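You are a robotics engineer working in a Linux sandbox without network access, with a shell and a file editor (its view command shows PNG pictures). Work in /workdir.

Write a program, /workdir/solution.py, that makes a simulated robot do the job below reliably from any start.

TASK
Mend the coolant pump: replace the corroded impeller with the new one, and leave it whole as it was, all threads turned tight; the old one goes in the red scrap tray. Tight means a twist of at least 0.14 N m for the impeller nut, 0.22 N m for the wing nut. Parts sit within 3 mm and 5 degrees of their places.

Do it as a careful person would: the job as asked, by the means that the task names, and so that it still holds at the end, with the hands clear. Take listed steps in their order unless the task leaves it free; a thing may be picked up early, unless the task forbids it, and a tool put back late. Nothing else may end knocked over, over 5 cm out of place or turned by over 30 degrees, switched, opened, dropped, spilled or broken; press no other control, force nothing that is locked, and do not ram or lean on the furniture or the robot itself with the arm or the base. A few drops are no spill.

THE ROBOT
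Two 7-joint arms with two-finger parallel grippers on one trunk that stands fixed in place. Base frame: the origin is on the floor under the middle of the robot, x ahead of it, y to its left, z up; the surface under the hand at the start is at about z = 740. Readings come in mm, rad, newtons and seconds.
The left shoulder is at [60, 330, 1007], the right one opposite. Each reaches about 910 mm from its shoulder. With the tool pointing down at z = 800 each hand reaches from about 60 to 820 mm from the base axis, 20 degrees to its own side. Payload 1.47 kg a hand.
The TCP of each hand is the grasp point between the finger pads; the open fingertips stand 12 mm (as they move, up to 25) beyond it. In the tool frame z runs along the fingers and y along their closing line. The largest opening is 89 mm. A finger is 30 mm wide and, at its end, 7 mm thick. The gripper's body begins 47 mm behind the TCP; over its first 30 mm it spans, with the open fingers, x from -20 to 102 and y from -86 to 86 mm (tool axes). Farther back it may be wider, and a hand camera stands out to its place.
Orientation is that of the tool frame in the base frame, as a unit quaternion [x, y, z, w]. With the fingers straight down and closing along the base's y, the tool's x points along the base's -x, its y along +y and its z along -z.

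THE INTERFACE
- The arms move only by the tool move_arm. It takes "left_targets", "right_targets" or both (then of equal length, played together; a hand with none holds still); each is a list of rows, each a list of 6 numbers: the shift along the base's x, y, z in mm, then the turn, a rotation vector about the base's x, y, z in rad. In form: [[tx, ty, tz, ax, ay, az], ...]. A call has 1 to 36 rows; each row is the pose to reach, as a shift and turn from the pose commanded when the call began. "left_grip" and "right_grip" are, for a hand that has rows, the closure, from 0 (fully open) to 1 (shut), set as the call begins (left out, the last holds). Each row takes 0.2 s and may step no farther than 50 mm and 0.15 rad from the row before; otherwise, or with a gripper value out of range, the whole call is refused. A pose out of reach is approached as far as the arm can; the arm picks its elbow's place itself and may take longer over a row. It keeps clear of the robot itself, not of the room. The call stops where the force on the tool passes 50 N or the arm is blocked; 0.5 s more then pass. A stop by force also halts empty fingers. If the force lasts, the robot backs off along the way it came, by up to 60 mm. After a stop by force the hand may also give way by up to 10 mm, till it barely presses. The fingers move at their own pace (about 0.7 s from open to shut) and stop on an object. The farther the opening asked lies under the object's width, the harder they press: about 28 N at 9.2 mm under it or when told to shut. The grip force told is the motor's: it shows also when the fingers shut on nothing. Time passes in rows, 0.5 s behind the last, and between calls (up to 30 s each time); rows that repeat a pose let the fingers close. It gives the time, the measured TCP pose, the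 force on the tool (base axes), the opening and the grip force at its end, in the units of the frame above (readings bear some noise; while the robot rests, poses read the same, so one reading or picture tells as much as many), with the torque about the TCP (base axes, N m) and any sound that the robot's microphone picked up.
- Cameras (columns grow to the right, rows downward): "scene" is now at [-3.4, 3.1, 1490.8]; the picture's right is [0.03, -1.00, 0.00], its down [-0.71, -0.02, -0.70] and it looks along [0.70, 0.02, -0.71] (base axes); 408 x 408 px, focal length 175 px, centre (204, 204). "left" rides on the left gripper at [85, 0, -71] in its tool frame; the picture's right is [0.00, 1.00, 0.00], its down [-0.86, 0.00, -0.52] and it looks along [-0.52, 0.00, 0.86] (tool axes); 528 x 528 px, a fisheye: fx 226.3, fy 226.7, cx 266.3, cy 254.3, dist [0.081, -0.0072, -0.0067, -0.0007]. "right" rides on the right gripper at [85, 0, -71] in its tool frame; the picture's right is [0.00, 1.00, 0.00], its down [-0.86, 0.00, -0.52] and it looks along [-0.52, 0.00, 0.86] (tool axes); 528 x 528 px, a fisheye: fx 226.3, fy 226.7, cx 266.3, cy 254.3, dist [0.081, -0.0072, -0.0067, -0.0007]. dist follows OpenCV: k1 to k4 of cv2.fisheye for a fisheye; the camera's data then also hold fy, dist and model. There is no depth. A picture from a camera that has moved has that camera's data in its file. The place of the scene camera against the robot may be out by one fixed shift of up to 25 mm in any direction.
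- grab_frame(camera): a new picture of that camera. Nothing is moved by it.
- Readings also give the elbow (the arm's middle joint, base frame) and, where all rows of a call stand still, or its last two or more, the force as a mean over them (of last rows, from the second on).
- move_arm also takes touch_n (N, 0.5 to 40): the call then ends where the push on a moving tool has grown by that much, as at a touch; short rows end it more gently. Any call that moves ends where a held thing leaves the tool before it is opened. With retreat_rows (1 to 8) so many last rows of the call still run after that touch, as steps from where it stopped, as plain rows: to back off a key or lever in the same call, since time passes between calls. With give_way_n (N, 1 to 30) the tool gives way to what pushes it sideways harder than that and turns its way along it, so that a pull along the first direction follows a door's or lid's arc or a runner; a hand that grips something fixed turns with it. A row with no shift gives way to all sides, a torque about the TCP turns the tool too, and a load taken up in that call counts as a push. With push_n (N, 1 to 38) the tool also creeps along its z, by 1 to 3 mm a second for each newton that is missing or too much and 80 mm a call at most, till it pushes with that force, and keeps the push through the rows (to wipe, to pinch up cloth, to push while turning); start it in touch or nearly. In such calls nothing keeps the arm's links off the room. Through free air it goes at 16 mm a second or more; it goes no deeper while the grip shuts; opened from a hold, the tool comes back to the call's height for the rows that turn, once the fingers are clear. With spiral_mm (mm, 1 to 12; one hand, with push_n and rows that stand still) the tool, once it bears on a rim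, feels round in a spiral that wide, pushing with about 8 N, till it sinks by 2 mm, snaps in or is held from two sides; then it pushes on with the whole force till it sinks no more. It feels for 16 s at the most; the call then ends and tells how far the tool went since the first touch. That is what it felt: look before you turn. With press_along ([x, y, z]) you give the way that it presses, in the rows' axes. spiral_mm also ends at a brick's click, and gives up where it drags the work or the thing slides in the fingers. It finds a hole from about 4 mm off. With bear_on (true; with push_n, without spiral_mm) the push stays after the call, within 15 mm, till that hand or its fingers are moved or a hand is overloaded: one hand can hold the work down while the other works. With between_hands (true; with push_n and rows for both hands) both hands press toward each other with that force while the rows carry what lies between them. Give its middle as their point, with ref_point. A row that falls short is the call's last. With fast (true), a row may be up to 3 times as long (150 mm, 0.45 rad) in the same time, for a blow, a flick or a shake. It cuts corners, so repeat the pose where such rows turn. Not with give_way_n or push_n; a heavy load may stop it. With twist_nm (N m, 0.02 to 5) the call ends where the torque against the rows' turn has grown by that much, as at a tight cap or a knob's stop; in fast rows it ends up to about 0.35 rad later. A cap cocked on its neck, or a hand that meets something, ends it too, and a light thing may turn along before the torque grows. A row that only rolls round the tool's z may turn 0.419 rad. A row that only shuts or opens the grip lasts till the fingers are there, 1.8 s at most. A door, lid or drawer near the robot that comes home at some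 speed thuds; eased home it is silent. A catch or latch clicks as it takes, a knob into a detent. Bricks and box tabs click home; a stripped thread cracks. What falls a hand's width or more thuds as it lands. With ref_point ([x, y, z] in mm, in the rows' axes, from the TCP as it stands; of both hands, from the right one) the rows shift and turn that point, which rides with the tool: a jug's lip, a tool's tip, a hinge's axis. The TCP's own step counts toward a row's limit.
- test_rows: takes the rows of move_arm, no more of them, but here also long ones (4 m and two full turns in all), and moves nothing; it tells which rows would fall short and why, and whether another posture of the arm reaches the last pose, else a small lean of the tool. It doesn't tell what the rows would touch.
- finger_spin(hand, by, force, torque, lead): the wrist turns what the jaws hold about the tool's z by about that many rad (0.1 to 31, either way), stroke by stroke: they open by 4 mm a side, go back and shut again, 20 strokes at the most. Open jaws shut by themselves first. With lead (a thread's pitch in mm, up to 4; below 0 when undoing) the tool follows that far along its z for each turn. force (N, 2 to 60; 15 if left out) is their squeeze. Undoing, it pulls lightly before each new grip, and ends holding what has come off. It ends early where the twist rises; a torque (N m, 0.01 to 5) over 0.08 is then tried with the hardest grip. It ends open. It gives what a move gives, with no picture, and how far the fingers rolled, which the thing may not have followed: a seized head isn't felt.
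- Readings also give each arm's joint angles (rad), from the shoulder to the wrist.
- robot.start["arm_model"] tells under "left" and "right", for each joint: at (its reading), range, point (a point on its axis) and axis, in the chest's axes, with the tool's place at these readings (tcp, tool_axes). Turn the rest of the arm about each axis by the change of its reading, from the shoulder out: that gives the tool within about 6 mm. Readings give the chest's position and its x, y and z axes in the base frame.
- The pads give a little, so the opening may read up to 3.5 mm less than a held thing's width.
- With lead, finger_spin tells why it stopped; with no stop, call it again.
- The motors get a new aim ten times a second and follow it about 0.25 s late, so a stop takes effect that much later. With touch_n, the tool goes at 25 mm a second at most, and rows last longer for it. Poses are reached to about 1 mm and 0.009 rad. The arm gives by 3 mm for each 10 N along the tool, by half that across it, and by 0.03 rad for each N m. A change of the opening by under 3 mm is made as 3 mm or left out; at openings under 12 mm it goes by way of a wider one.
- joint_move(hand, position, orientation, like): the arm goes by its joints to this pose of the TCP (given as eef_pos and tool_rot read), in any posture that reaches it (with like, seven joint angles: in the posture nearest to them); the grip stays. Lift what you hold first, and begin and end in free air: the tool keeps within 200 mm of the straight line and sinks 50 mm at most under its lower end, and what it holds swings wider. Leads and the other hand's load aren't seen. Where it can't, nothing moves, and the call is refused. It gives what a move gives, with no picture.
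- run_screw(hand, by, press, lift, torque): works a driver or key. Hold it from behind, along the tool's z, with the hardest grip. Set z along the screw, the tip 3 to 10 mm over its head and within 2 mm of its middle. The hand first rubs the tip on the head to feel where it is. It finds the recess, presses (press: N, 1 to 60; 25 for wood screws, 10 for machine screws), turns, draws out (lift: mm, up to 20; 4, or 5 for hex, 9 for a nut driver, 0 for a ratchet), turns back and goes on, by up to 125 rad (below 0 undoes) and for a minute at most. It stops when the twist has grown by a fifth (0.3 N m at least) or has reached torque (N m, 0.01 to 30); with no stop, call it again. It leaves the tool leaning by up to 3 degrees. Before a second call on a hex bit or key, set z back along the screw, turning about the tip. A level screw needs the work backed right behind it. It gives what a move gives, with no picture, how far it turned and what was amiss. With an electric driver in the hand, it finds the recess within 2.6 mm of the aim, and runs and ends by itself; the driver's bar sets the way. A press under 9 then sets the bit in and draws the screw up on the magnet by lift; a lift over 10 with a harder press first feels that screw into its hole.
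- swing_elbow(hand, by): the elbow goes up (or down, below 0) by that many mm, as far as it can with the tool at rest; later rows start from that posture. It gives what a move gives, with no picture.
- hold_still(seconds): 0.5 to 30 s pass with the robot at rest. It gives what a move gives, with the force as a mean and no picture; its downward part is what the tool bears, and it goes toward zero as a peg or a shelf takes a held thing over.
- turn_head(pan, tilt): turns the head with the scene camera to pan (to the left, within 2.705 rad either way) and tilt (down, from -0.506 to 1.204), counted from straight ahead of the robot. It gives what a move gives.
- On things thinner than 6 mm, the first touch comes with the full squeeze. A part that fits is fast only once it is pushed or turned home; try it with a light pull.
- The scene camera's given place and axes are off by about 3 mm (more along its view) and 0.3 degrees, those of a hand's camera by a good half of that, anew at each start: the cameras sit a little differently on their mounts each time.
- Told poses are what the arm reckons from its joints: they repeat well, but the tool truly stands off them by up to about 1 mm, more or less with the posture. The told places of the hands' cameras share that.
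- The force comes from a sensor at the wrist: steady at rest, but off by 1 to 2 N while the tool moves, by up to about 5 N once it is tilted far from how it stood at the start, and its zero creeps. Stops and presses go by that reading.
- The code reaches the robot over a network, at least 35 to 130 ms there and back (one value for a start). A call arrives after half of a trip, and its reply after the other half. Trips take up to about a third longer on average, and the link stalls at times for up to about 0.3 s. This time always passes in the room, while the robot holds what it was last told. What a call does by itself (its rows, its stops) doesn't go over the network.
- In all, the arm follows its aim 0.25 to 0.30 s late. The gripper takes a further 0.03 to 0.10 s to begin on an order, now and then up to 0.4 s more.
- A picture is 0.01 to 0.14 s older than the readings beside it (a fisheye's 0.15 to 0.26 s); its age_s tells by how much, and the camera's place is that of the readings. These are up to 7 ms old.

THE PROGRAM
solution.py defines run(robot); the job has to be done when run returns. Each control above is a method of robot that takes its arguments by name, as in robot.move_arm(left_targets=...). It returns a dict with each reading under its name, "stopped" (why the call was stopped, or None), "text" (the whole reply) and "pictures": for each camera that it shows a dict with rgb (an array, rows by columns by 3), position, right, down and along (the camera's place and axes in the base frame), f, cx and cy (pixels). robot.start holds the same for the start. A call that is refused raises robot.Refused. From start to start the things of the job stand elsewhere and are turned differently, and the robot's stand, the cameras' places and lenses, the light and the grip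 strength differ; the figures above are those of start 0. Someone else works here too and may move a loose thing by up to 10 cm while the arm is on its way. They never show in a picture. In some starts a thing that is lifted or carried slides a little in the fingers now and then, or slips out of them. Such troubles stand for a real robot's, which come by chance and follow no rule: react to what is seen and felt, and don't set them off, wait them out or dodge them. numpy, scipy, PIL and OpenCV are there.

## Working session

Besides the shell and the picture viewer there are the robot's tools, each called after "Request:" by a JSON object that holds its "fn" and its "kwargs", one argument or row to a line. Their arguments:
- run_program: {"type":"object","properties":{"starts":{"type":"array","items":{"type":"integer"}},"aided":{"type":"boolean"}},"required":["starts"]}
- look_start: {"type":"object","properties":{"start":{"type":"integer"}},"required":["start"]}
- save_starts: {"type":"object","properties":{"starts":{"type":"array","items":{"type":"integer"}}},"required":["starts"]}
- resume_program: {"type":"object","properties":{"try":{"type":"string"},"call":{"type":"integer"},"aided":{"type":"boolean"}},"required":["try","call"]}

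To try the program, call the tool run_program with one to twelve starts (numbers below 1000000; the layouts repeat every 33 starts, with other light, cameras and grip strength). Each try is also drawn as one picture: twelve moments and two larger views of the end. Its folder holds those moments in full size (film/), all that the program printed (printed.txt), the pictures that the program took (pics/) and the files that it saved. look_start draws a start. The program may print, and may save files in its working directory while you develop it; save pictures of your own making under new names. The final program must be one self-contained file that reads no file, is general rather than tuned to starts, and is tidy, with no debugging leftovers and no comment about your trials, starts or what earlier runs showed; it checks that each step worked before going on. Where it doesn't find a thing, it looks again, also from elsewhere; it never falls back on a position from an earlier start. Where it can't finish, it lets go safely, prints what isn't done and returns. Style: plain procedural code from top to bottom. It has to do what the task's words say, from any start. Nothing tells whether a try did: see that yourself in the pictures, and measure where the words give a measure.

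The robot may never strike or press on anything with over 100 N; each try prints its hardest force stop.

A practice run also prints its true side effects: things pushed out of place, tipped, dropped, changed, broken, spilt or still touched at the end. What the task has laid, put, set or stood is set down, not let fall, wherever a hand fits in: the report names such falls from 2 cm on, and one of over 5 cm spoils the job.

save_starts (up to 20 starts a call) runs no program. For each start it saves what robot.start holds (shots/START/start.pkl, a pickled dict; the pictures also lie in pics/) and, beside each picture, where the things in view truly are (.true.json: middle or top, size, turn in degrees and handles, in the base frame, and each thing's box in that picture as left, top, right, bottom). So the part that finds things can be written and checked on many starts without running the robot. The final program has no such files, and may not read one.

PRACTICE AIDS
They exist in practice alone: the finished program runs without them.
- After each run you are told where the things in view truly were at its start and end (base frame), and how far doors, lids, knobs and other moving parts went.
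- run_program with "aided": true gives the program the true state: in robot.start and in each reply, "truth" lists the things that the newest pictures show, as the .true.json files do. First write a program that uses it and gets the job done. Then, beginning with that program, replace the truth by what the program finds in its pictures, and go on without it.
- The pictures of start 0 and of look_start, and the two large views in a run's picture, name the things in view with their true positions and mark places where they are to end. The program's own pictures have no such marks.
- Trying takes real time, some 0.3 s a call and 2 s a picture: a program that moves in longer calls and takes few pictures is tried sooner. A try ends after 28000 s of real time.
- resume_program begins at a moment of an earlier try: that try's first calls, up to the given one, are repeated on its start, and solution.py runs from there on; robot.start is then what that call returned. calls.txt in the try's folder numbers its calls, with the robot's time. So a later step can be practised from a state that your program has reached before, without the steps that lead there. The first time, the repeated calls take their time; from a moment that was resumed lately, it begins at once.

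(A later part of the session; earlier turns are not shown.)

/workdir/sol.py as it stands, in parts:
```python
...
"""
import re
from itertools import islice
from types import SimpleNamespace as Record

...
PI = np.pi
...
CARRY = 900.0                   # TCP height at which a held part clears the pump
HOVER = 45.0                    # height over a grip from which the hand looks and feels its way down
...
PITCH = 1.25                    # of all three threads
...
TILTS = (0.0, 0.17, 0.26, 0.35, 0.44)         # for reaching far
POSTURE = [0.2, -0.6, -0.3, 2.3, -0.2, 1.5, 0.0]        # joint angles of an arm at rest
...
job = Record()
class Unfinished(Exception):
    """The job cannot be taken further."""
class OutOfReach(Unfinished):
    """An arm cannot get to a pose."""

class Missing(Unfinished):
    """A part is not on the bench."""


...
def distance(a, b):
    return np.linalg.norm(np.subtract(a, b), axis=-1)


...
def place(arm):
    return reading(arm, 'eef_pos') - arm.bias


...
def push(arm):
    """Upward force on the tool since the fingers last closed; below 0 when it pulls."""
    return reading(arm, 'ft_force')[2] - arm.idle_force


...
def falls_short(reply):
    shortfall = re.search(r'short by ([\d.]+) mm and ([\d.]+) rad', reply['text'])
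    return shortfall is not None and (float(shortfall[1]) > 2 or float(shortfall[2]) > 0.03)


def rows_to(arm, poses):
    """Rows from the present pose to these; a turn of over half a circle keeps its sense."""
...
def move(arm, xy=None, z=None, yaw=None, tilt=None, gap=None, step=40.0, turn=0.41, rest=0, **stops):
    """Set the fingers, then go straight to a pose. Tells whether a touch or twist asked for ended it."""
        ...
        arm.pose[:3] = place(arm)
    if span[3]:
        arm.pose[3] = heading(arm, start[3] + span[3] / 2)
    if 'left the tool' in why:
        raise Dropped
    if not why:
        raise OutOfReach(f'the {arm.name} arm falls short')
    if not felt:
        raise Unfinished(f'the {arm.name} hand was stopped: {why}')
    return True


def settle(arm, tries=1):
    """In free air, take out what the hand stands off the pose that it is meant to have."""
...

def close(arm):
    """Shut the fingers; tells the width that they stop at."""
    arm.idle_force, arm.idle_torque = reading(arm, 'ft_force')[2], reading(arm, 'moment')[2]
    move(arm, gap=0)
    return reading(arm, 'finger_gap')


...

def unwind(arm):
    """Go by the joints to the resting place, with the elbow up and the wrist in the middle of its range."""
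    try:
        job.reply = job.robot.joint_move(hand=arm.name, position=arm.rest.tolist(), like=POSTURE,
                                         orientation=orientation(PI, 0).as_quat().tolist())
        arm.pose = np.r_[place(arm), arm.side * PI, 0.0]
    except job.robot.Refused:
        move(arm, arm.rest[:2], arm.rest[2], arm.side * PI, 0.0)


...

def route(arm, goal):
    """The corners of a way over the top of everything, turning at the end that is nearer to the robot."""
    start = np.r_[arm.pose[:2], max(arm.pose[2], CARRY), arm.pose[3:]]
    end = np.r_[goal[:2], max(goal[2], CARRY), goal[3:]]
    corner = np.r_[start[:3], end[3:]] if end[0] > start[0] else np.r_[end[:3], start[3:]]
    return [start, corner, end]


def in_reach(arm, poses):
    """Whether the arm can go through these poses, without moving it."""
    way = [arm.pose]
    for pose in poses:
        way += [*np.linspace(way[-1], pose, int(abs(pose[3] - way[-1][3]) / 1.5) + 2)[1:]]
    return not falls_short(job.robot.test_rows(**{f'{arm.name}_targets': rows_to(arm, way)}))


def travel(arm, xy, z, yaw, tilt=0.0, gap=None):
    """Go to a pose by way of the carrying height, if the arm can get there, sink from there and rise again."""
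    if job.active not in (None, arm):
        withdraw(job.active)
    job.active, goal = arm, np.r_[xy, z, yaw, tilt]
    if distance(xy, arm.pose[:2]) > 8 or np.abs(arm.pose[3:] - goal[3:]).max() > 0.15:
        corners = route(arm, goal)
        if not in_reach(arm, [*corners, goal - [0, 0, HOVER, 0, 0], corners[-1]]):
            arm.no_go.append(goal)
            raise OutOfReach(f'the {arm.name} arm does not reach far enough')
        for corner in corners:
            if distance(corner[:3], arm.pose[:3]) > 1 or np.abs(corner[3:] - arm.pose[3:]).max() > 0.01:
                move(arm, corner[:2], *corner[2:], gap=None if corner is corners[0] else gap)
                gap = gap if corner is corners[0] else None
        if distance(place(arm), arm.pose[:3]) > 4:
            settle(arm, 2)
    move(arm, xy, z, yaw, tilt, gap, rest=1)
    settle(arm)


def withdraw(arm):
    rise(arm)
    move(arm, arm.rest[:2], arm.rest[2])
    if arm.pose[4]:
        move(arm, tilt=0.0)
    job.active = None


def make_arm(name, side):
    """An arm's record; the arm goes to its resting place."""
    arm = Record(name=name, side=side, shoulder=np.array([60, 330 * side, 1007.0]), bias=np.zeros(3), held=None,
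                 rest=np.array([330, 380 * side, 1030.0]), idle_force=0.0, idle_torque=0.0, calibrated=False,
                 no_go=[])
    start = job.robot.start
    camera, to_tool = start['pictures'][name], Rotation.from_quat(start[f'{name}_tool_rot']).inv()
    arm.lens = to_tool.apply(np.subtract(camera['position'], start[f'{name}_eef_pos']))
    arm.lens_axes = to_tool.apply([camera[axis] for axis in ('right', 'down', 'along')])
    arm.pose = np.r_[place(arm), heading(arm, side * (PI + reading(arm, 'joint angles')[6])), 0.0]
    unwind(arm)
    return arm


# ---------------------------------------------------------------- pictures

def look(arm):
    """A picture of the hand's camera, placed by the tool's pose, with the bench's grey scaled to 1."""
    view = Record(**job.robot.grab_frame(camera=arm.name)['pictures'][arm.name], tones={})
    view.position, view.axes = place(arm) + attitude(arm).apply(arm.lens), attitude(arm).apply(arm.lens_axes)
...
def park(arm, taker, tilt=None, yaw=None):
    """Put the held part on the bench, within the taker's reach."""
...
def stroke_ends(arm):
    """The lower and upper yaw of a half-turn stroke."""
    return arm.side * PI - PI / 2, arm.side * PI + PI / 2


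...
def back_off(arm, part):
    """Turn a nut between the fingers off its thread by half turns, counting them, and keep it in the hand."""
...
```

```bash
cd /workdir && sed -n 960,1500p sol.py
```

```text
                park(hand, arm)
    raise Unfinished(f'the {part.name} cannot be picked up')


# ---------------------------------------------------------------- finding the pump

def survey():
    """Find the pump, the new impeller and the scrap tray."""
    job.cover.foot = FLANGE
    for view in lookouts():
        if spot(view, job.cover):
            job.pump = Record(xy=job.cover.xy, yaw=job.cover.yaw)
            job.back = job.pump.xy[0] + 200
            break
    else:
        raise Unfinished('the pump is nowhere to be seen')
    caps = [job.pump.xy + turned((19, 80), job.pump.yaw + flip) for flip in (0, PI)]
    brass = [sample(view, 'brass', at_height(cap + np.dstack(np.mgrid[-10:11, -10:11]), 812)).sum() for cap in caps]
    job.pump.yaw += PI * (brass[1] > brass[0])
    if not spot_tray(view):
        search_tray()
    if not spot(view, job.new):
        search(job.new)


def shift_frame(arm, error):
    arm.bias += error
    arm.pose[:3] -= error


def calibrate(arm):
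    """Look at the cover's boss from all round, to learn this arm's and its camera's errors.

    The first arm also fixes the pump's place, and its height by a touch.
    """
    top, rays, yaws, centre = FLANGE + 36, [], [], job.pump.xy
    first = not any(a.calibrated for a in job.arms)
    for roll, back in ALL_ROUND:
        yaw = arm.side * roll
        travel(arm, within_reach(arm, centre + back * unit(yaw), CARRY), CARRY, yaw, gap=FULL_GAP)
        view = look(arm)
        pose = measure(view, job.cover, centre, FLANGE, 12, job.pump.yaw)
        if pose is None:
            raise Unfinished('the cover does not show from close by')
        if back:
            centre = pose[:2]
        rays.append((view.position, np.r_[pose[:2], top] - view.position, attitude(arm)))
        plate = cover_plate(view, pose, FLANGE, 0.1, COVER_OUTLINE)
        yaws.append(job.pump.yaw if plate is None else plate[2])
    level = 0.0
    if first:
        if not move(arm, z=top + FINGERTIP - 8, gap=27, step=2, touch_n=3):
            raise Unfinished('the cover is not felt where it was seen')
        level = place(arm)[2] - FINGERTIP - top
        move(arm, z=CARRY)

    def misses(x):
        eyes = [(eye + turn.apply(x[2:]) - [0, 0, level], ray) for eye, ray, turn in rays]
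        return np.r_[np.ravel([(eye + ray * (top - eye[2]) / ray[2])[:2] - x[:2] for eye, ray in eyes]), 0.05 * x[2:]]

    fit = least_squares(misses, np.r_[centre, 0, 0, 0])
    if np.abs(fit.fun).max() > 2:
        raise Unfinished('the views of the cover do not agree')
    if first:
        job.pump.xy, job.pump.yaw = fit.x[:2], np.median(yaws)
    arm.lens, arm.calibrated = arm.lens + fit.x[2:], True
    shift_frame(arm, np.r_[fit.x[:2] - job.pump.xy, 0])
    for each in job.arms:
        shift_frame(each, [0, 0, level])


def note_homes(main):
    """Give each part of the pump its place, and each nut the arm that is to turn it."""
    for part in job.parts:
        part.home, part.arm = job.pump.xy.copy(), main
    for wing, end in zip(job.wings, (-1, 1)):
        wing.home += end * STUD * unit(job.pump.yaw)
        if stretch(main, wing.home, CARRY, 0, 0) > STRETCH:
            wing.arm = min(job.arms, key=lambda a: distance(wing.home, a.shoulder[:2]))
    job.wings.sort(key=lambda wing: wing.arm is main)
    for part in job.parts:
        if part is not job.new:
            part.xy, part.yaw, part.foot = part.home, job.pump.yaw, part.seat


# ---------------------------------------------------------------- taking the pump apart

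def stroke_ends(arm):
    """The lower and upper yaw of a half-turn stroke."""
    return arm.side * PI - PI / 2, arm.side * PI + PI / 2


def reach_for(arm, part, yaw):
    """Feel down round a part on the pump to the height at which it is gripped."""
    z = part.seat + part.grip
    travel(arm, part.home, CARRY - 8, yaw, gap=part.gap)
    if move(arm, z=z, step=5, touch_n=4):
        move(arm, z=max(place(arm)[2] + 1.5, z))
    return arm.pose[2] - z


def back_off(arm, part):
    """Turn a nut between the fingers off its thread by half turns, counting them, and keep it in the hand."""
    low, high = stroke_ends(arm)
    z = arm.pose[2]
    for strokes in range(1, 21):
        if not 12 < close(arm) < 40:
            raise Unfinished(f'the {part.name} is not between the fingers')
        before = place(arm)[:2]
        z += PITCH / 2
        part.strokes = max(part.strokes, strokes)
        move(arm, z=z + 3, yaw=high, rest=1)
        if push(arm) > -3:
            if not move(arm, z=z + 16, step=2, touch_n=4):
                part.yaw = high
                return take(arm, part)
            move(arm, z=z)
        elif strokes > 1:
            part.home = part.home + 0.4 * ((before + place(arm)[:2]) / 2 - part.home)
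        move(arm, part.home, z, low, gap=part.gap)
    raise Unfinished(f'the {part.name} does not come off')


def unscrew(arm, part):
    if reach_for(arm, part, stroke_ends(arm)[0]) > 4:
        raise Unfinished(f'something is in the way of the {part.name}')
    back_off(arm, part)


def cover_grip_yaw(arm):
    return arm.side * PI + wrapped(job.pump.yaw - PI / 2, PI)


def lift_cover(arm, cover):
    for _ in range(3):
        raised = reach_for(arm, cover, cover_grip_yaw(arm))
        close(arm)
        if not holds(arm, cover):
            raise Unfinished('the cover is not between the fingers')
        cover.yaw = job.pump.yaw
        take(arm, cover)
        if not move(arm, z=cover.entry + 8 + raised, step=3, touch_n=10):
            return
        move(arm, z=cover.seat + cover.grip, step=3, touch_n=6)
        let_go(arm, cover.seat)
    raise Unfinished('the cover does not lift off')


def wring_off(arm, impeller):
    """Wring an impeller up its shaft: turning it to and fro breaks the friction."""
    job.old.home = job.new.home = job.cover.home = job.nut.home
    ends = stroke_ends(arm)
    reach_for(arm, impeller, ends[0])
    close(arm)
    if not holds(arm, impeller):
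        raise Unfinished(f'the {impeller.name} is not between the fingers')
    take(arm, impeller)
    for stroke in range(1, 25):
        move(arm, z=arm.pose[2] + 5 * (push(arm) > -11), yaw=ends[stroke % 2])
        if arm.pose[2] > impeller.entry + 4 and push(arm) > -2.5:
            return
    raise Unfinished(f'the {impeller.name} does not come off')


def take_off(part):
    """Take a part off the pump; it ends in the hand or, after a slip, on the bench."""
    arm = part.arm
    if not arm.calibrated:
        calibrate(arm)
    try:
        if part is job.cover:
            lift_cover(arm, part)
        elif part in (job.old, job.new):
            wring_off(arm, part)
        else:
            unscrew(arm, part)
    except Dropped:
        recover(arm, part)


def put_aside(part):
    take_off(part)
    if part.arm.held:
        park(part.arm, part.arm)


def tray_place(arm, tilts):
    """The deepest place in the tray at which this arm can set the impeller: (xy, yaw, tilt), or None."""
    spots = job.tray.xy + np.mgrid[-21:22:7, -21:22:7].reshape(2, -1).T
    spots = sorted((xy for xy in spots if depth_in_tray(xy) > 43), key=lambda xy: distance(xy, job.tray.xy))
    for tilt in tilts:
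        for xy in spots:
            choice = stance(arm, job.old, xy, TRAY, [tilt])
            if choice:
                return xy, choice[1], tilt
    return None


def tray_carrier():
    """The arm and tilt that suit the tray best."""
    for tilt in TILTS:
        for arm in sorted(job.arms, key=lambda a: distance(job.tray.xy, a.shoulder[:2])):
            if tray_place(arm, [tilt]):
                return arm, tilt
    raise Unfinished('the scrap tray is out of reach')


def lies_in_tray(view):
    if not spot_tray(view):
        return False
    pose, score = match(view, *job.old.blob[:2], np.r_[job.tray.xy, 0], TRAY, 45, 0, job.old.blob[2])
    return score > 0.3 and depth_in_tray(pose) > 24


def scrap():
    """Set the corroded impeller down in the tray, changing hands over the bench where need be."""
    old, arm = job.old, job.old.arm
    for _ in range(10):
        try:
            if arm.held is None:
                arm, tilt = tray_carrier()
                fetch(arm, old, tilt)
            target = tray_place(arm, arm.pose[4:])
            if target is None:
                park(arm, tray_carrier()[0])
                continue
            xy, yaw, tilt = target
            travel(arm, xy, CARRY, yaw, tilt)
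            if not spot_tray(look(arm)):
                park(arm, arm)
                search_tray()
            elif depth_in_tray(xy) > 40 and set_down(arm, xy, TRAY, yaw, tilt):
                if any(lies_in_tray(view) for view in islice(lookouts(xy), 2)):
                    return
        except Dropped:
            recover(arm, old)
        except OutOfReach:
            pass
    raise Unfinished('the corroded impeller does not get into the tray')


# ---------------------------------------------------------------- building the pump up

NUDGES = [np.zeros(2)] * 2 + [1.6 * unit(k * PI / 3) for k in (0, 3, 1, 4, 2, 5)]


def offer(arm, part, yaw, nudge, trusting):
    """Hold a part just over its stud or shaft; gives up if it is not seen to sit well in the fingers."""
    travel(arm, part.home, CARRY, yaw)
    check_load(arm)
    if not holds(arm, part):
        return False
    offset = in_hand(arm)
    if offset is None:
        if not trusting:
            return False
        offset = np.r_[0, 0, part.grip_yaw]
    if part is job.cover:
        yaw += wrapped(job.pump.yaw - yaw - offset[2], PI)
    move(arm, part.home + nudge - turned(offset, yaw), yaw=yaw)
    if move(arm, z=part.entry + 6, step=5, touch_n=4):
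        return False
    settle(arm, 3)
    return True


def fit(part, yaw, seat):
    """Fetch a part and offer it to the pump till seat(arm, part) succeeds, gripping it anew after each miss."""
    arm, misses, doubts = part.arm, 0, 0
    for _ in range(16):
        try:
            fetch(arm, part)
            if not offer(arm, part, yaw, NUDGES[misses % len(NUDGES)], doubts > 2):
                doubts += 1
            elif seat(arm, part):
                part.xy, part.foot = part.home, part.seat
                return rise(arm)
            else:
                misses += 1
                move(arm, z=part.entry + 8, step=3, touch_n=12)
            park(arm, arm)
        except Dropped:
            recover(arm, part)
    raise Unfinished(f'the {part.name} does not go on')


def press_on(arm, part):
    """Wring the new impeller down its shaft till it bears on the shoulder, then press it home."""
    ends, seated = stroke_ends(arm), part.seat + part.grip - 1.5
    move(arm, z=part.entry - 4, step=1.5, touch_n=4)
    for stroke in range(20):
        left, started = place(arm)[2] - seated, place(arm)[2] < part.entry - 5
        if stroke > 3 and not started:
            return False
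        if left < 0.7 or left < 2 and push(arm) > 5:
            move(arm, z=seated - 10, step=1, touch_n=max(16 - push(arm), 4))
            move(arm, z=place(arm)[2] + 1)
            let_go(arm, part.seat)
            return True
        sink = min(5, left + 0.5) if push(arm) < (18 if started else 9) else 0
        move(arm, part.home if started else None, arm.pose[2] - sink, ends[stroke % 2])
    raise Unfinished('the new impeller sticks on its shaft')


def put_on(arm, part):
    """Lower the cover over its studs till it lies on the gasket; feel round if it bears on their tips."""
    seated = part.seat + part.grip
    for _ in range(4):
        if not move(arm, z=seated - 6, step=1.5, touch_n=5):
            return False
        if part.entry - 6.5 < place(arm)[2] < part.entry:
            send(arm, np.zeros((3, 6)), push_n=9, spiral_mm=4)
            arm.pose[:4] = [*place(arm), heading(arm, arm.pose[3])]
        if place(arm)[2] < seated + 2:
            let_go(arm, part.seat)
            return True
        if push(arm) > 2:
            break
    return False


def regrip(arm, part, z):
    move(arm, part.home, z, arm.pose[3] + PI, gap=part.gap)
    if not 12 < close(arm) < 40:
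        raise Unfinished(f'the {part.name} is not between the fingers')


def tighten(arm, part, torque):
    """Turn a snug nut on in small steps; tells whether it takes the torque, or only ran heavy for a moment.

    A wing nut is turned to its torque. The round nut is turned on till the fingers slip round it.
    """
    torques = []
    for _ in range(45):
        if arm.pose[3] < stroke_ends(arm)[0] - 0.2:
            regrip(arm, part, arm.pose[2])
        move(arm, yaw=arm.pose[3] - 0.06)
        torques.append(twist(arm))
        if part is job.nut:
            if len(torques) >= 10 and np.sort(torques)[-3] > torque:
                return True
        elif torques[-1] > torque:
            return True
        if len(torques) >= 8 and np.mean(torques[-4:]) < 0.06:
            return False
    raise Unfinished(f'the {part.name} does not take its torque')


def screw_on(arm, part):
    """Start a nut on its thread, test it with a pull, run it down and tighten it; one that binds is taken off again."""
    low, seated = stroke_ends(arm)[0], part.seat + part.grip
    if not move(arm, z=part.entry - 5, step=1.5, touch_n=4):
        return False
    z = arm.pose[2]
    move(arm, part.home, z - 1.6, low, turn=0.3)
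    move(arm, z=z + 2.5, rest=1)
    if push(arm) > -2.5:
        return False
    move(arm, z=z - 0.6)
    let_go(arm, part.seat)
    done = 1.0
    while done < part.strokes + 4:
        left = max(part.strokes - done - 1, 0)
        if arm.pose[3] < low + 0.3:
            regrip(arm, part, seated + left * PITCH / 2)
        yaw = arm.pose[3]
        snug = move(arm, z=seated + max(left - 1, 0) * PITCH / 2, yaw=low, turn=0.41 if left > 1 else 0.17,
                    twist_nm=part.snug)
        done += (yaw - arm.pose[3]) / PI
        home = done > part.strokes - 2.5
        if snug and tighten(arm, part, part.tight if home else part.snug + 0.03):
            move(arm, gap=part.gap)
            if not home:
                move(arm, yaw=low)
                back_off(arm, part)
            return home
    raise Unfinished(f'the {part.name} does not tighten')


def check():
    """Look over the finished work."""
    arm = job.cover.arm
    travel(arm, job.pump.xy, CARRY, arm.side * PI, gap=FULL_GAP)
    pose = measure(look(arm), job.cover, job.pump.xy, FLANGE, 8)
    if pose is None or distance(pose[:2], job.pump.xy) > 2.5:
        raise Unfinished('the cover does not sit in its place')
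    if not any(lies_in_tray(view) for view in islice(lookouts(job.tray.xy), 3)):
        search_tray()
        find(job.old)
        scrap()


# ---------------------------------------------------------------- the job

def prepare():
    job.arms = [make_arm('left', 1), make_arm('right', -1)]
    survey()
    main = min(job.arms, key=lambda a: distance(job.pump.xy, a.shoulder[:2]) - 10 * (a is job.active))
    calibrate(main)
    note_homes(main)


def fit_nut(part):
    fit(part, stroke_ends(part.arm)[1], screw_on)


def clear_hands():
    """Put down whatever is still held and take the hands away from the work."""
    arm = job.active
    if arm is None:
        return
    try:
        if arm.held and not move(arm, z=max(CARRY, arm.pose[2] + 5), step=3, touch_n=6):
            park(arm, arm)
    except (Unfinished, Dropped, job.robot.Refused):
        pass
    try:
        if reading(arm, 'finger_force') > 5:
            move(arm, gap=min(reading(arm, 'finger_gap') + 20, FULL_GAP))
        withdraw(arm)
    except (Unfinished, Dropped, job.robot.Refused) as trouble:
        print(f'The {arm.name} hand could not be withdrawn: {trouble}')


STEPS = [('find the pump, the new impeller and the tray', prepare),
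         ('take off the first wing nut', lambda: put_aside(job.wings[0])),
         ('take off the second wing nut', lambda: put_aside(job.wings[1])),
         ('take off the cover', lambda: put_aside(job.cover)),
         ('take off the impeller nut', lambda: put_aside(job.nut)),
         ('pull the corroded impeller', lambda: take_off(job.old)),
         ('put it in the scrap tray', scrap),
         ('fit the new impeller', lambda: fit(job.new, stroke_ends(job.new.arm)[1], press_on)),
         ('tighten the impeller nut', lambda: fit_nut(job.nut)),
         ('fit the cover', lambda: fit(job.cover, cover_grip_yaw(job.cover.arm), put_on)),
         ('tighten one wing nut', lambda: fit_nut(job.wings[1])),
         ('tighten the other wing nut', lambda: fit_nut(job.wings[0])),
         ('check the work', check)]


def run(robot):
    job.robot, job.reply = robot, robot.start
    job.active, job.pump, job.tray, job.back = None, None, None, 800.0
    make_parts()
    for number, (_, step) in enumerate(STEPS):
        try:
            step()
        except (Unfinished, Dropped, robot.Refused) as trouble:
            print(f'Stopped: {str(trouble) or "a part slipped out of the fingers"}.')
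            print('Not done: ' + '; '.join(words for words, _ in STEPS[number:]) + '.')
            break
    else:
        print('The pump is mended and the corroded impeller lies in the scrap tray.')
    clear_hands()
```

```bash
cd /workdir && cat dev/debug.py && ls runs | tail -15 && tail -30 runs/034_start320/log.txt | cut -c1-330
```

```text
# ======== development wrapper (never part of the final program) ========
import pickle as _pk, sys as _sys, time as _time, traceback as _tb
_LOG = open('log.txt', 'w')
_META = []
def _f(v, n=1):
    if v is None: return 'None'
    if isinstance(v, Record): return getattr(v, 'name', 'rec').replace(' ', '_')
    if isinstance(v, (bool, np.bool_, str)): return str(v)
    if isinstance(v, (list, tuple)): return '(' + ' '.join(_f(x, n) for x in v) + ')'
    if isinstance(v, np.ndarray): return '(' + ' '.join('%.*f' % (n, x) for x in v.ravel()[:8]) + ')'
    if isinstance(v, (int, float, np.number)): return '%.*f' % (n, v)
    return type(v).__name__
def _log(*a):
    print(*a, file=_LOG, flush=True)
class _Spy:
    def __init__(self, robot):
        self.r, self.n, self.start, self.Refused, self.truth = robot, 0, robot.start, robot.Refused, []
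    def __getattr__(self, name):
        def call(**kw):
            self.n += 1
            try: r = getattr(self.r, name)(**kw)
            except self.Refused as e:
                _log('#%d REFUSED' % self.n, name, e); raise
            if 'truth' in r: self.truth = r['truth']
            if name == 'grab_frame':
                h = kw['camera']
                arm = [a for a in job.arms if a.name == h][0]
                _META.append(dict(n=self.n, cam=h, truth=r.get('truth'), pos=job.reply[h + '_eef_pos'], rot=job.reply[h + '_tool_rot'], bias=arm.bias.copy(), lens=arm.lens, axes=arm.lens_axes, held=arm.held and arm.held.name, who=[f.name for f in _tb.extract_stack()[-5:-1]]))
                _pk.dump(_META, open('meta.pkl', 'wb'))
                _log('#%d pic %s' % (self.n, h))
                return r
            h = kw.get('hand') or ('left' if 'left_targets' in kw else 'right')
            if h + '_eef_pos' not in r: _log('#%d' % self.n, name, r['text'][:250].replace('every row is in reach', 'ok')); return r
            m = Rotation.from_quat(r[h + '_tool_rot']).as_matrix()
            rows = kw.get(h + '_targets', [[0] * 6])
            extra = [l for l in r['text'].split('\n') if l and not l.startswith(('clock', 'left_', 'right_', 'chest', 'head', 'stop')) and 'joints allow' not in l]
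            _log('#%d t%.0f %s n%d%s%s p%s y%.2f l%.3f F%s M%s g%.1f j7%.1f %s %s' % (self.n, r['clock'], h[0], len(rows), ' G%.0f' % (88.9 * (1 - kw[h + '_grip'])) if h + '_grip' in kw else '', ''.join(' %s%g' % (k[:2], v) for k, v in kw.items() if k in ('touch_n', 'twist_nm', 'push_n', 'spiral_mm')), _f(np.array(r[h + '_eef_pos'])), np.arctan2(-m[0, 1], m[1, 1]), np.hypot(*m[:2, 2]), _f(np.array(r[h + '_ft_force'])), _f(np.array(r[h + '_moment']), 2), r[h + '_finger_gap'], r[h + '_joint angles'][6], 'STOP:' + r['stopped'][:60] if r['stopped'] else '', ' '.join(extra)[:200]))
            return r
        return call
def _true(part):
    key = {'cover': 'pump cover'}.get(part.name, 'wing nut' if 'wing' in part.name else part.name)
    return ' '.join('T%s y%s t%s' % (_f(np.array(t['centre']), 0), t.get('yaw'), t.get('tilt')) for t in job.robot.truth if t['name'] == key and 'centre' in t)
def _wrap(name, after=None, enter=False):
    fn = globals()[name]
    def inner(*a, **k):
        if enter: _log('>> %s' % name, _f(a))
        t = _time.process_time()
        r = fn(*a, **k)
        _log('  << %s%s = %s %s%s' % (name, _f([x for x in a if isinstance(x, Record) and hasattr(x, 'name')]), _f(r, 3 if name in ('in_hand', 'cover_plate') else 2), after(r, *a) if after else '', ' cpu%.1f' % (_time.process_time() - t) if _time.process_time() - t > 1 else ''))
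        return r
    globals()[name] = inner
_wrap('match', lambda r, *a: a[1])
_wrap('measure'); _wrap('cover_plate')
_wrap('spot', lambda r, v, p, *a: _f(p.xy) + ' ' + _true(p))
_wrap('inspect', lambda r, v, p: _f(p.xy) + ' ' + _true(p))
_wrap('in_hand', lambda r, arm: _true(arm.held))
_wrap('spot_tray', lambda r, v: (_f(job.tray.xy) + ' A%.0f ' % cv2.contourArea(job.tray.outline) if job.tray else '') + ' '.join(str(t['top']) for t in job.robot.truth if t['name'] == 'red scrap tray'))
_wrap('calibrate', lambda r, arm: 'pump %s %.4f lens %s bias %s' % (_f(job.pump.xy, 2), job.pump.yaw, _f(arm.lens, 2), _f(arm.bias, 2)), True)
_wrap('back_off', lambda r, arm, p: 'strokes %d home ' % p.strokes + _f(p.home, 2), True)
_wrap('repose', lambda r, vs, p, *a: 'views %d score %.2f at %s lean %.0f yaw %.2f ' % (len(vs), r.score, _f(r.xy), np.degrees(r.lean), r.yaw) + (_true(p) if len(vs) > 1 else ''))
_wrap('free_spot'); _wrap('tray_place'); _wrap('lies_in_tray')
for _n in ('grasp', 'set_down', 'offer', 'press_on', 'put_on', 'screw_on', 'tighten', 'fetch', 'park', 'search', 'search_tray', 'recover', 'turn_over', 'find'): _wrap(_n, None, True)
def _dump(k):
    state = {a: b for a, b in vars(job).items() if a not in ('robot', 'reply')}
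    _pk.dump(state, open('state%d.pkl' % k, 'wb'))
def _step(k, words, fn):
    def inner():
        _log('==== STEP %d %s (call %d, t%.0f)' % (k, words, job.robot.n, job.reply['clock']))
        _dump(k)
        if k >= globals().get('STOP_AT', 99): raise Unfinished('dev stop')
        fn()
    return words, inner
STEPS[:] = [_step(k, *s) for k, s in enumerate(STEPS)]
_run = run
def run(robot):
    spy = _Spy(robot)
    if 'RESUME' not in globals(): return _run(spy)
    folder, k, spy.n = RESUME
    vars(job).update(_pk.load(open('%s/state%d.pkl' % (folder, k), 'rb')))
    job.robot, job.reply = spy, robot.start
    if 'TEST' in globals(): return TEST()
    try:
        for _, step in STEPS[k:]: step()
    except (Unfinished, Dropped) as e: print('Stopped', repr(e))
    clear_hands()
033_start306
033_start307
033_start308
034_start309
034_start310
034_start311
034_start312
034_start313
034_start314
034_start315
034_start316
034_start317
034_start318
034_start319
034_start320
#92 t170 r n9 G50 p(584.6 -110.2 853.9) y1.56 l0.002 F(0.6 0.2 -0.2) M(-0.02 0.07 0.00) g50.0 j72.3  
#93 t172 r n1 G0 p(584.8 -109.9 854.4) y1.57 l0.006 F(2.6 1.1 0.2) M(-0.03 -0.11 -0.01) g15.7 j72.3  
#94 t174 r n9 p(585.0 -110.1 855.0) y-1.58 l0.008 F(5.5 2.6 -4.9) M(-0.01 -0.09 -0.03) g15.7 j7-0.6  
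#95 t178 r n9 G50 p(584.5 -109.3 855.5) y1.57 l0.007 F(0.2 -0.1 0.3) M(0.01 0.03 0.01) g50.0 j72.3  
#96 t179 r n1 G0 p(585.0 -109.4 855.3) y1.57 l0.007 F(1.6 0.2 0.2) M(0.00 0.01 -0.01) g15.7 j72.3  
#97 t181 r n9 p(584.7 -110.3 856.2) y-1.57 l0.004 F(3.4 1.6 -5.7) M(-0.01 -0.02 -0.03) g15.7 j7-0.6  
#98 t184 r n9 G50 p(584.6 -110.1 855.5) y1.56 l0.002 F(0.7 -0.3 -0.1) M(0.04 0.07 0.01) g50.0 j72.3  
#99 t186 r n1 G0 p(585.0 -109.9 855.6) y1.57 l0.002 F(2.4 0.2 0.3) M(0.00 0.01 -0.03) g15.7 j72.3  
#100 t188 r n9 p(584.8 -110.1 856.2) y-1.58 l0.008 F(5.4 1.9 -4.2) M(-0.03 -0.06 -0.02) g15.7 j7-0.6  
#101 t191 r n9 G50 p(584.3 -109.6 856.3) y1.57 l0.004 F(0.1 0.4 0.3) M(-0.03 0.02 0.01) g50.0 j72.3  
#102 t192 r n1 G0 p(585.0 -109.6 856.5) y1.57 l0.002 F(2.7 0.7 0.0) M(0.00 0.02 -0.03) g15.7 j72.3  
#103 t195 r n9 p(585.0 -110.4 857.3) y-1.57 l0.006 F(4.7 2.1 -7.3) M(0.04 -0.02 -0.02) g15.7 j7-0.6  
#104 t198 r n9 G50 p(584.4 -109.7 857.3) y1.56 l0.003 F(0.6 -0.3 -0.1) M(0.04 0.10 -0.01) g50.0 j72.3  
#105 t199 r n1 G0 p(584.9 -109.6 856.8) y1.57 l0.000 F(2.8 -0.1 0.2) M(0.00 -0.02 -0.03) g15.7 j72.3  
#106 t202 r n9 p(584.9 -110.3 857.3) y-1.57 l0.002 F(4.1 0.9 -6.3) M(0.00 -0.06 -0.04) g15.7 j7-0.6  
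#107 t205 r n9 G50 p(584.7 -110.7 857.8) y1.56 l0.004 F(0.6 0.3 0.0) M(-0.06 0.09 0.00) g50.0 j72.3  
#108 t206 r n1 G0 p(585.0 -110.3 857.2) y1.57 l0.002 F(1.7 0.3 0.5) M(-0.01 0.02 -0.02) g16.0 j72.3  
#109 t209 r n9 p(585.0 -109.5 857.8) y-1.57 l0.004 F(5.9 2.5 -4.6) M(0.05 -0.04 -0.03) g15.7 j7-0.6  
#110 t212 r n9 G50 p(584.7 -109.8 857.7) y1.56 l0.004 F(0.6 -0.2 0.3) M(0.02 0.08 0.00) g50.0 j72.3  
#111 t213 r n1 G0 p(585.1 -109.3 857.9) y1.57 l0.003 F(3.4 0.7 0.1) M(0.01 0.07 0.02) g16.0 j72.3  
#112 t216 r n9 p(584.9 -110.4 858.5) y-1.57 l0.004 F(3.7 1.6 -7.1) M(-0.02 -0.03 -0.04) g15.7 j7-0.6  
#113 t219 r n9 G50 p(584.5 -110.2 858.0) y1.56 l0.003 F(0.4 -0.1 -0.1) M(0.00 0.06 0.00) g49.7 j72.3  
#114 t220 r n1 G0 p(585.1 -109.6 858.6) y1.57 l0.003 F(2.6 0.8 0.1) M(-0.06 0.02 -0.02) g16.0 j72.3  
#115 t223 r n9 p(584.9 -110.4 859.2) y-1.57 l0.004 F(3.6 1.0 -6.6) M(-0.03 -0.03 -0.03) g15.7 j7-0.6  
#116 t226 r n9 G50 p(584.1 -109.5 859.4) y1.57 l0.006 F(0.3 0.2 0.1) M(-0.03 0.03 -0.01) g49.7 j72.3  
#117 t227 r n1 G0 p(585.2 -109.6 859.8) y1.57 l0.002 F(2.7 0.9 0.2) M(-0.05 -0.03 -0.03) g16.0 j72.3  
#118 t230 r n9 p(585.0 -110.3 862.0) y-1.58 l0.013 F(-3.3 -0.3 0.0) M(-0.06 0.09 0.01) g16.0 j7-0.6 STOP:stopped in row 9 (right hand): the force on the tool passed  
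#119 t231 r n1 G36 p(586.9 -110.4 862.9) y-1.59 l0.022 F(0.3 0.2 0.1) M(-0.03 0.04 0.00) g35.6 j7-0.6  
#120 t232 r n1 p(586.5 -109.5 901.6) y-1.59 l0.021 F(0.0 0.6 0.7) M(-0.08 0.00 -0.01) g35.6 j7-0.6  
#121 t234 r n10 p(331.5 -379.9 1030.1) y-1.59 l0.020 F(0.3 -0.1 0.0) M(0.02 0.05 0.00) g35.6 j7-0.9  
```

```bash
cd /workdir && tail -24 runs/034_start316/log.txt | cut -c1-420; cat dev/brief.sh; cat dev/sum.sh
```

```text
  << inspect(new_impeller) = True (515.0 45.4) T(515 45 753) y8.0 t0
>> grasp (left new_impeller 3.1 0.0)
#275 t485 l n1 p(515.2 45.6 823.9) y3.08 l0.004 F(-0.5 0.5 0.0) M(-0.07 -0.07 0.01) g36.1 j71.2  
#276 t488 l n9 to4 p(515.1 45.3 778.5) y3.08 l0.004 F(-0.1 0.2 0.2) M(-0.03 -0.01 0.01) g36.1 j71.2  
#277 t489 l n1 G0 p(515.1 45.4 778.8) y3.08 l0.004 F(-0.2 0.5 0.2) M(-0.06 0.03 0.01) g18.6 j71.2  
  << grasp(left new_impeller) = True 
  << fetch(left new_impeller) = None 
>> offer (left new_impeller 4.7 (0.0 0.0) False)
#278 test_rows left hand would fall short: row 7 (row 7: joint 1 at its end (1 is at the shoulder); short by 3.0 mm and 0.0 rad; another posture of the arm reaches the last pose)
#279 t496 l n33 to6 p(514.7 45.3 899.6) y3.08 l0.004 F(-0.4 0.4 -1.6) M(-0.05 -0.06 0.01) g18.6 j71.2  
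>> park (left left)
  << free_spot(left left) = ((445.92 50.43) 3.08) 
>> set_down (left (445.9 50.4) 740.0 3.1 0.0)
#280 test_rows ok
#281 t498 l n2 p(445.5 50.7 899.8) y3.08 l0.004 F(-0.6 0.5 -1.4) M(-0.07 -0.07 0.01) g18.6 j71.3  
#282 t499 l n3 p(445.4 50.6 823.1) y3.08 l0.002 F(-0.4 0.3 -1.1) M(-0.04 -0.06 0.01) g18.6 j71.4  
#283 t501 l n6 to4 p(445.5 49.8 796.9) y3.08 l0.002 F(-0.6 0.5 -1.3) M(-0.08 -0.08 0.01) g18.6 j71.4  
#284 t504 l n13 to3 p(445.8 50.1 779.0) y3.08 l0.000 F(-0.6 0.1 0.2) M(-0.06 -0.11 0.01) g18.6 j71.4 STOP:stopped in row 11 (left hand): the force on the tool changed 
#285 t504 l n1 G36 p(445.8 50.1 779.0) y3.08 l0.000 F(-0.8 0.5 0.2) M(-0.07 -0.12 0.01) g36.1 j71.4  
#286 t506 l n2 p(446.1 50.5 824.0) y3.08 l0.002 F(-0.1 0.4 0.5) M(-0.06 -0.03 0.01) g36.1 j71.4  
  << set_down(left) = True 
  << park(left left) = None 
#287 t507 l n2 p(445.5 50.2 899.6) y3.08 l0.002 F(0.1 0.4 -0.2) M(-0.05 0.00 0.01) g36.1 j71.3  
#288 t509 l n10 p(329.1 379.9 1029.5) y3.08 l0.002 F(0.0 0.2 -0.3) M(-0.03 -0.01 0.01) g36.1 j70.9  
#!/bin/bash
# only the unusual lines of a run's log
for r in "$@"; do r=$(basename $r); echo "##### $r: $(tr '\n' ' ' < /workdir/runs/$r/printed.txt | cut -c1-260)"
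grep "= False\|in_hand.*= None\|>> recover\|>> turn_over\|>> search\|REFUSED\|passed its limit\|left the tool\|blocked\|short by\|heard\|sp4\|back_off" /workdir/runs/$r/log.txt | grep -v ">> back_off\|strokes 12" | sed 's/ F(.*j7[-0-9.]*//' | cut -c1-210 | head -${N:-14}; done
#!/bin/bash
# short digest of a run's log
for r in "$@"; do echo "##### $r"; cat /workdir/runs/$r/printed.txt | tail -5
grep -v "^#\|<< match\|<< measure\|<< cover_plate\|^>> grasp\|^>> set_down\|^>> offer\|^>> park\|<< park\|<< fetch\|>> tighten\|>> screw_on\|>> back_off\|free_spot\|set_down(.*True\|grasp(.*True\|offer(.*True\|>> calibrate\|>> put_on\|>> press_on" /workdir/runs/$r/log.txt | cut -c1-150
grep "REFUSED\|passed its limit\|left the tool\|blocked\|reach" /workdir/runs/$r/log.txt | cut -c1-260 | head; done
```

```bash
cd /workdir && ls runs/034_start320; cat runs/034_start320/printed.txt; sed -n 112,124p runs/034_start320/calls.txt | cut -c1-300; grep -c "" runs/034_start320/calls.txt; grep -l "passed" runs/03[34]*/log.txt; grep -h "passed" runs/0[0-3]*/log.txt | wc -l
```

```text
calls.txt
film
film.png
log.txt
meta.pkl
pics
printed.txt
solution.py
state0.pkl
state1.pkl
state2.pkl
Stopped: the right hand was stopped: stopped in row 9 (right hand): the force on the tool passed its limit at 50 N (the readings are from after the stop); the commanded pose is now the measured one.
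Not done: take off the second wing nut; take off the cover; take off the impeller nut; pull the corroded impeller; put it in the scrap tray; fit the new impeller; tighten the impeller nut; fit the cover; tighten one wing nut; tighten the other wing nut; check the work.
112 215.6 s move_arm
113 219.1 s move_arm
114 220.3 s move_arm
115 222.7 s move_arm
116 225.9 s move_arm
117 227.2 s move_arm
118 229.7 s move_arm
119 230.7 s move_arm
120 231.6 s move_arm
121 234.3 s move_arm
121
runs/034_start320/log.txt
3
```

```bash
cd /workdir && grep -B3 -A2 "tool passed" runs/0[0-3]*/log.txt | cut -c1-250 | head -80
```

```text
runs/024_start213/log.txt-#379 t652 l n8 p(330.1 380.3 1029.8) y-3.14 l0.006 F(0.3 -0.4 -0.8) M(0.05 0.02 0.03) g49.9 j7-0.5  
runs/024_start213/log.txt-#380 t654 r n5 G50 p(380.1 -442.3 991.4) y-0.36 l0.006 F(0.7 -0.3 -0.6) M(0.06 0.12 0.02) g49.9 j7-2.0  
runs/024_start213/log.txt-#381 t657 r n13 p(588.6 2.5 861.5) y-0.37 l0.008 F(1.1 -0.5 -0.4) M(0.05 0.16 0.02) g49.9 j7-1.6  
runs/024_start213/log.txt:#382 t658 r n4 p(588.2 12.3 809.4) y-0.37 l0.039 F(-0.5 -1.5 3.0) M(0.03 0.04 0.00) g65.1 j7-1.6 STOP:stopped in row 4 (right hand): the force on the tool passed  
runs/024_start213/log.txt-#383 t660 r n3 p(588.1 12.2 898.2) y-0.36 l0.034 F(0.8 -0.5 -0.4) M(0.07 0.12 0.02) g61.6 j7-1.6  
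runs/024_start213/log.txt-#384 t663 r n13 p(330.1 -379.8 1028.8) y-0.36 l0.038 F(0.6 -0.1 0.0) M(0.01 0.11 0.02) g61.2 j7-1.8  
--
runs/024_start223/log.txt-#235 t453 l n8 p(635.1 99.7 844.6) y-1.57 l0.000 F(1.5 -1.5 2.1) M(-0.05 -0.04 -0.02) g18.8 j72.3  
runs/024_start223/log.txt-#236 t456 l n8 p(635.2 99.9 842.3) y1.57 l0.004 F(-0.3 -0.7 5.5) M(0.07 0.10 0.09) g18.8 j7-0.6  
runs/024_start223/log.txt-#237 t458 l n8 p(635.3 99.6 842.1) y-1.58 l0.004 F(-3.3 0.5 13.6) M(0.09 0.29 -0.11) g18.8 j72.3  
runs/024_start223/log.txt:#238 t459 l n8 p(635.2 99.9 842.7) y-2.56 l0.003 F(1.1 -1.3 2.6) M(-0.07 0.01 0.07) g18.8 j71.4 STOP:stopped in row 4 (left hand): the force on the tool passed i 
runs/024_start223/log.txt-#239 t460 l n20 to6 p(635.0 100.1 842.7) y-2.57 l0.002 F(0.6 -1.2 -0.9) M(0.02 -0.04 0.00) g18.8 j71.4 STOP:stopped in row 3 (left hand): the force on the tool changed  
runs/024_start223/log.txt-#240 t462 l n1 G39 p(635.0 100.1 842.7) y-2.57 l0.002 F(0.1 -0.2 -0.1) M(0.03 0.01 0.01) g39.2 j71.4  
--
runs/034_start320/log.txt-#115 t223 r n9 p(584.9 -110.4 859.2) y-1.57 l0.004 F(3.6 1.0 -6.6) M(-0.03 -0.03 -0.03) g15.7 j7-0.6  
runs/034_start320/log.txt-#116 t226 r n9 G50 p(584.1 -109.5 859.4) y1.57 l0.006 F(0.3 0.2 0.1) M(-0.03 0.03 -0.01) g49.7 j72.3  
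runs/034_start320/log.txt-#117 t227 r n1 G0 p(585.2 -109.6 859.8) y1.57 l0.002 F(2.7 0.9 0.2) M(-0.05 -0.03 -0.03) g16.0 j72.3  
runs/034_start320/log.txt:#118 t230 r n9 p(585.0 -110.3 862.0) y-1.58 l0.013 F(-3.3 -0.3 0.0) M(-0.06 0.09 0.01) g16.0 j7-0.6 STOP:stopped in row 9 (right hand): the force on the tool passed  
runs/034_start320/log.txt-#119 t231 r n1 G36 p(586.9 -110.4 862.9) y-1.59 l0.022 F(0.3 0.2 0.1) M(-0.03 0.04 0.00) g35.6 j7-0.6  
runs/034_start320/log.txt-#120 t232 r n1 p(586.5 -109.5 901.6) y-1.59 l0.021 F(0.0 0.6 0.7) M(-0.08 0.00 -0.01) g35.6 j7-0.6  
```

```bash
cd /workdir && python3 - <<'EOF'
s = open('sol.py').read()
def rep(a, b, n=1):
    global s
    assert s.count(a) == n, (s.count(a), a)
    s = s.replace(a, b)
rep("import re\nfrom itertools", "import re\nfrom contextlib import suppress\nfrom itertools")
rep('''class Missing(Unfinished):''', '''class Jolted(Unfinished):
    """A move was stopped by a force that it did not expect."""


class Missing(Unfinished):''')
rep("""        raise Unfinished(f'the {arm.name} hand was stopped: {why}')""", """        raise Jolted(f'the {arm.name} hand was stopped: {why}')""")
rep('''def close(arm):
''', '''def wring(arm, *pose, **options):
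    """Turn a part on its stud or shaft as in move; if it catches, the stroke ends there."""
    try:
        return move(arm, *pose, **options)
    except Jolted:
        job.jolts += 1
        if job.jolts > 3:
            raise
        settle(arm)
        return False


def close(arm):
''')
a = s.index('def unwind(arm):'); b = s.index('def route(arm, goal):')
s = s[:a] + '''def withdraw(arm):
    """Go up, then by the joints to the resting place, with the elbow high and the wrist in the middle of its range."""
    if arm.pose[2] < CARRY + 69:
        with suppress(OutOfReach):
            move(arm, z=CARRY + 70)
    try:
        for _ in range(2):
            job.reply = job.robot.joint_move(hand=arm.name, position=arm.rest.tolist(), like=POSTURE,
                                             orientation=orientation(PI, 0).as_quat().tolist())
            if not job.reply['stopped']:
                break
        else:
            raise Jolted(f'the {arm.name} arm does not get to its resting place')
        arm.pose = np.r_[place(arm), arm.side * PI, 0.0]
    except job.robot.Refused:
        move(arm, arm.rest[:2], arm.rest[2], arm.side * PI, 0.0)


def rise(arm):
    """Go up to the carrying height; a steep tilt has bent the wrist the other way, which is undone."""
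    if arm.pose[4] > TILTS[-1]:
        withdraw(arm)
    elif arm.pose[2] < CARRY - 1:
        move(arm, z=CARRY)


''' + s[b:]
a = s.index('def route(arm, goal):'); b = s.index('def make_arm(name, side):')
s = s[:a] + '''def in_reach(arm, poses):
    """Whether the arm can go through these poses, without moving it."""
    way = [arm.pose]
    for pose in poses:
        way += [*np.linspace(way[-1], pose, int(abs(pose[3] - way[-1][3]) / 1.5) + 2)[1:]]
    return not falls_short(job.robot.test_rows(**{f'{arm.name}_targets': rows_to(arm, way)}))


def route(arm, goal):
    """The corners of a way over the top of everything, turning at the end that is nearer to the robot.

    The arm must also be able to sink from the goal and rise again; if it cannot, it tries from its resting posture.
    """
    for afresh in (False, True):
        if afresh:
            withdraw(arm)
        start = np.r_[arm.pose[:2], max(arm.pose[2], CARRY), arm.pose[3:]]
        end = np.r_[goal[:2], max(goal[2], CARRY), goal[3:]]
        corner = np.r_[start[:3], end[3:]] if end[0] > start[0] else np.r_[end[:3], start[3:]]
        if in_reach(arm, [start, corner, end, goal - [0, 0, HOVER, 0, 0], end]):
            return [start, corner, end]
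    arm.no_go.append(goal)
    raise OutOfReach(f'the {arm.name} arm does not reach far enough')


def travel(arm, xy, z, yaw, tilt=0.0, gap=None):
    """Go to a pose by way of the carrying height; the other arm makes room."""
    if job.active not in (None, arm):
        withdraw(job.active)
    job.active, goal = arm, np.r_[xy, z, yaw, tilt]
    if distance(xy, arm.pose[:2]) > 8 or np.abs(arm.pose[3:] - goal[3:]).max() > 0.15:
        corners = route(arm, goal)
        for corner in corners:
            if distance(corner[:3], arm.pose[:3]) > 1 or np.abs(corner[3:] - arm.pose[3:]).max() > 0.01:
                move(arm, corner[:2], *corner[2:], gap=None if corner is corners[0] else gap)
                gap = gap if corner is corners[0] else None
        if distance(place(arm), arm.pose[:3]) > 4:
            settle(arm, 2)
    move(arm, xy, z, yaw, tilt, gap, rest=1)
    settle(arm)


''' + s[b:]
rep("    unwind(arm)\n    return arm", "    withdraw(arm)\n    return arm")
rep("        move(arm, z=z + 3, yaw=high, rest=1)\n        if push(arm) > -3:\n            if not move(arm, z=z + 16, step=2, touch_n=4):\n                part.yaw = high\n",
    "        wring(arm, z=z + 3, yaw=high, rest=1)\n        if push(arm) > -3:\n            if not move(arm, z=z + 16, step=2, touch_n=4):\n                part.yaw = arm.pose[3]\n")
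rep("        move(arm, z=arm.pose[2] + 5 * (push(arm) > -11), yaw=ends[stroke % 2])", "        wring(arm, z=arm.pose[2] + 5 * (push(arm) > -11), yaw=ends[stroke % 2])")
rep("        move(arm, part.home if started else None, arm.pose[2] - sink, ends[stroke % 2])", "        wring(arm, part.home if started else None, arm.pose[2] - sink, ends[stroke % 2])")
rep("    move(arm, part.home, z - 1.6, low, turn=0.3)", "    wring(arm, part.home, z - 1.6, low, turn=0.3)")
rep("""        snug = move(arm, z=seated + max(left - 1, 0) * PITCH / 2, yaw=low, turn=0.41 if left > 1 else 0.17,
                    twist_nm=part.snug)""", """        snug = wring(arm, z=seated + max(left - 1, 0) * PITCH / 2, yaw=low, turn=0.41 if left > 1 else 0.17,
                     twist_nm=part.snug)""")
rep("job.active, job.pump, job.tray, job.back = None, None, None, 800.0", "job.active, job.pump, job.tray, job.back, job.jolts = None, None, None, 800.0, 0")
open('sol.py', 'w').write(s)
EOF
grep -n "withdraw\|job.active" sol.py
```

```text
277:def withdraw(arm):
298:        withdraw(arm)
318:            withdraw(arm)
330:    if job.active not in (None, arm):
331:        withdraw(job.active)
332:    job.active, goal = arm, np.r_[xy, z, yaw, tilt]
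355:    withdraw(arm)
618:    return min(job.arms, key=lambda arm: distance(xy, arm.shoulder[:2]) - 120 * (arm is job.active))
739:               key=lambda option: option[1][0] - 10 * (option[0] is job.active))
1379:    main = min(job.arms, key=lambda a: distance(job.pump.xy, a.shoulder[:2]) - 10 * (a is job.active))
1390:    arm = job.active
1401:        withdraw(arm)
1403:        print(f'The {arm.name} hand could not be withdrawn: {trouble}')
1423:    job.active, job.pump, job.tray, job.back, job.jolts = None, None, None, 800.0, 0
```

```bash
cd /workdir && python3 - <<'EOF'
s = open('sol.py').read()
a = """            step()
        except (Unfinished"""
assert s.count(a) == 1
s = s.replace(a, """            step()
            if job.active.held is None:
                withdraw(job.active)
        except (Unfinished""")
open('sol.py', 'w').write(s)
EOF
grep "STEP" runs/034_start320/log.txt; grep "calibrate\|back_off" runs/034_start320/log.txt | cut -c1-200
cat sol.py dev/debug.py > solution.py
cat >> solution.py <<'EOF'
RESUME = ('/workdir/runs/034_start320', 2, 116)
def TEST():
    job.jolts = 0
    part = job.wings[1]; arm = part.arm; job.active = arm
    arm.pose = np.r_[place(arm), stroke_ends(arm)[0], 0.0]
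    part.home = arm.pose[:2].copy()
    back_off(arm, part)
    print('jolts', job.jolts, arm.held and arm.held.name)
    park(arm, arm)
    withdraw(arm)
EOF
```

```text
==== STEP 0 find the pump, the new impeller and the tray (call 0, t0)
==== STEP 1 take off the first wing nut (call 26, t36)
==== STEP 2 take off the second wing nut (call 77, t140)
>> calibrate (right)
  << calibrate(right) = None pump (585.10 -50.03) -1.5704 lens (86.91 0.88 -70.75) bias (0.00 0.00 0.10)
>> back_off (right first_wing_nut)
  << back_off(right first_wing_nut) = None strokes 12 home (584.94 10.04)
>> back_off (right second_wing_nut)
```

Request:
{"fn": "resume_program", "kwargs": {
  "try": "034_start320",
  "call": 116,
  "aided": true
}}

```text
start 320: the program ran to its end; ended at 249 s after 14 calls; force stops 0; side effects: none; picture: runs/035_start320/film.png
truly, at the start (base frame, mm): new impeller middle [448.0, -62.0, 753.0], turned -163.0 degrees; pump cover middle [585.0, -50.0, 837.0], turned -90.0 degrees; wing nut middle [585.0, 10.0, 836.0], turned -90.0 degrees; wing nut middle [585.0, -110.0, 836.0], turned -90.0 degrees; red scrap tray top [616.0, 94.0, 744.0], turned -178.0 degrees; scrap tray middle [616.0, 94.0, 752.0], turned -178.0 degrees
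truly, at the end (base frame, mm): new impeller middle [448.0, -62.0, 753.0], turned -163.0 degrees; pump cover middle [585.0, -50.0, 837.0], turned -90.0 degrees; wing nut middle [405.0, -190.0, 750.0], turned -95.0 degrees; wing nut middle [345.0, -110.0, 750.0], turned -77.0 degrees; red scrap tray top [616.0, 94.0, 744.0], turned -178.0 degrees
jolts 0 second wing nut
```

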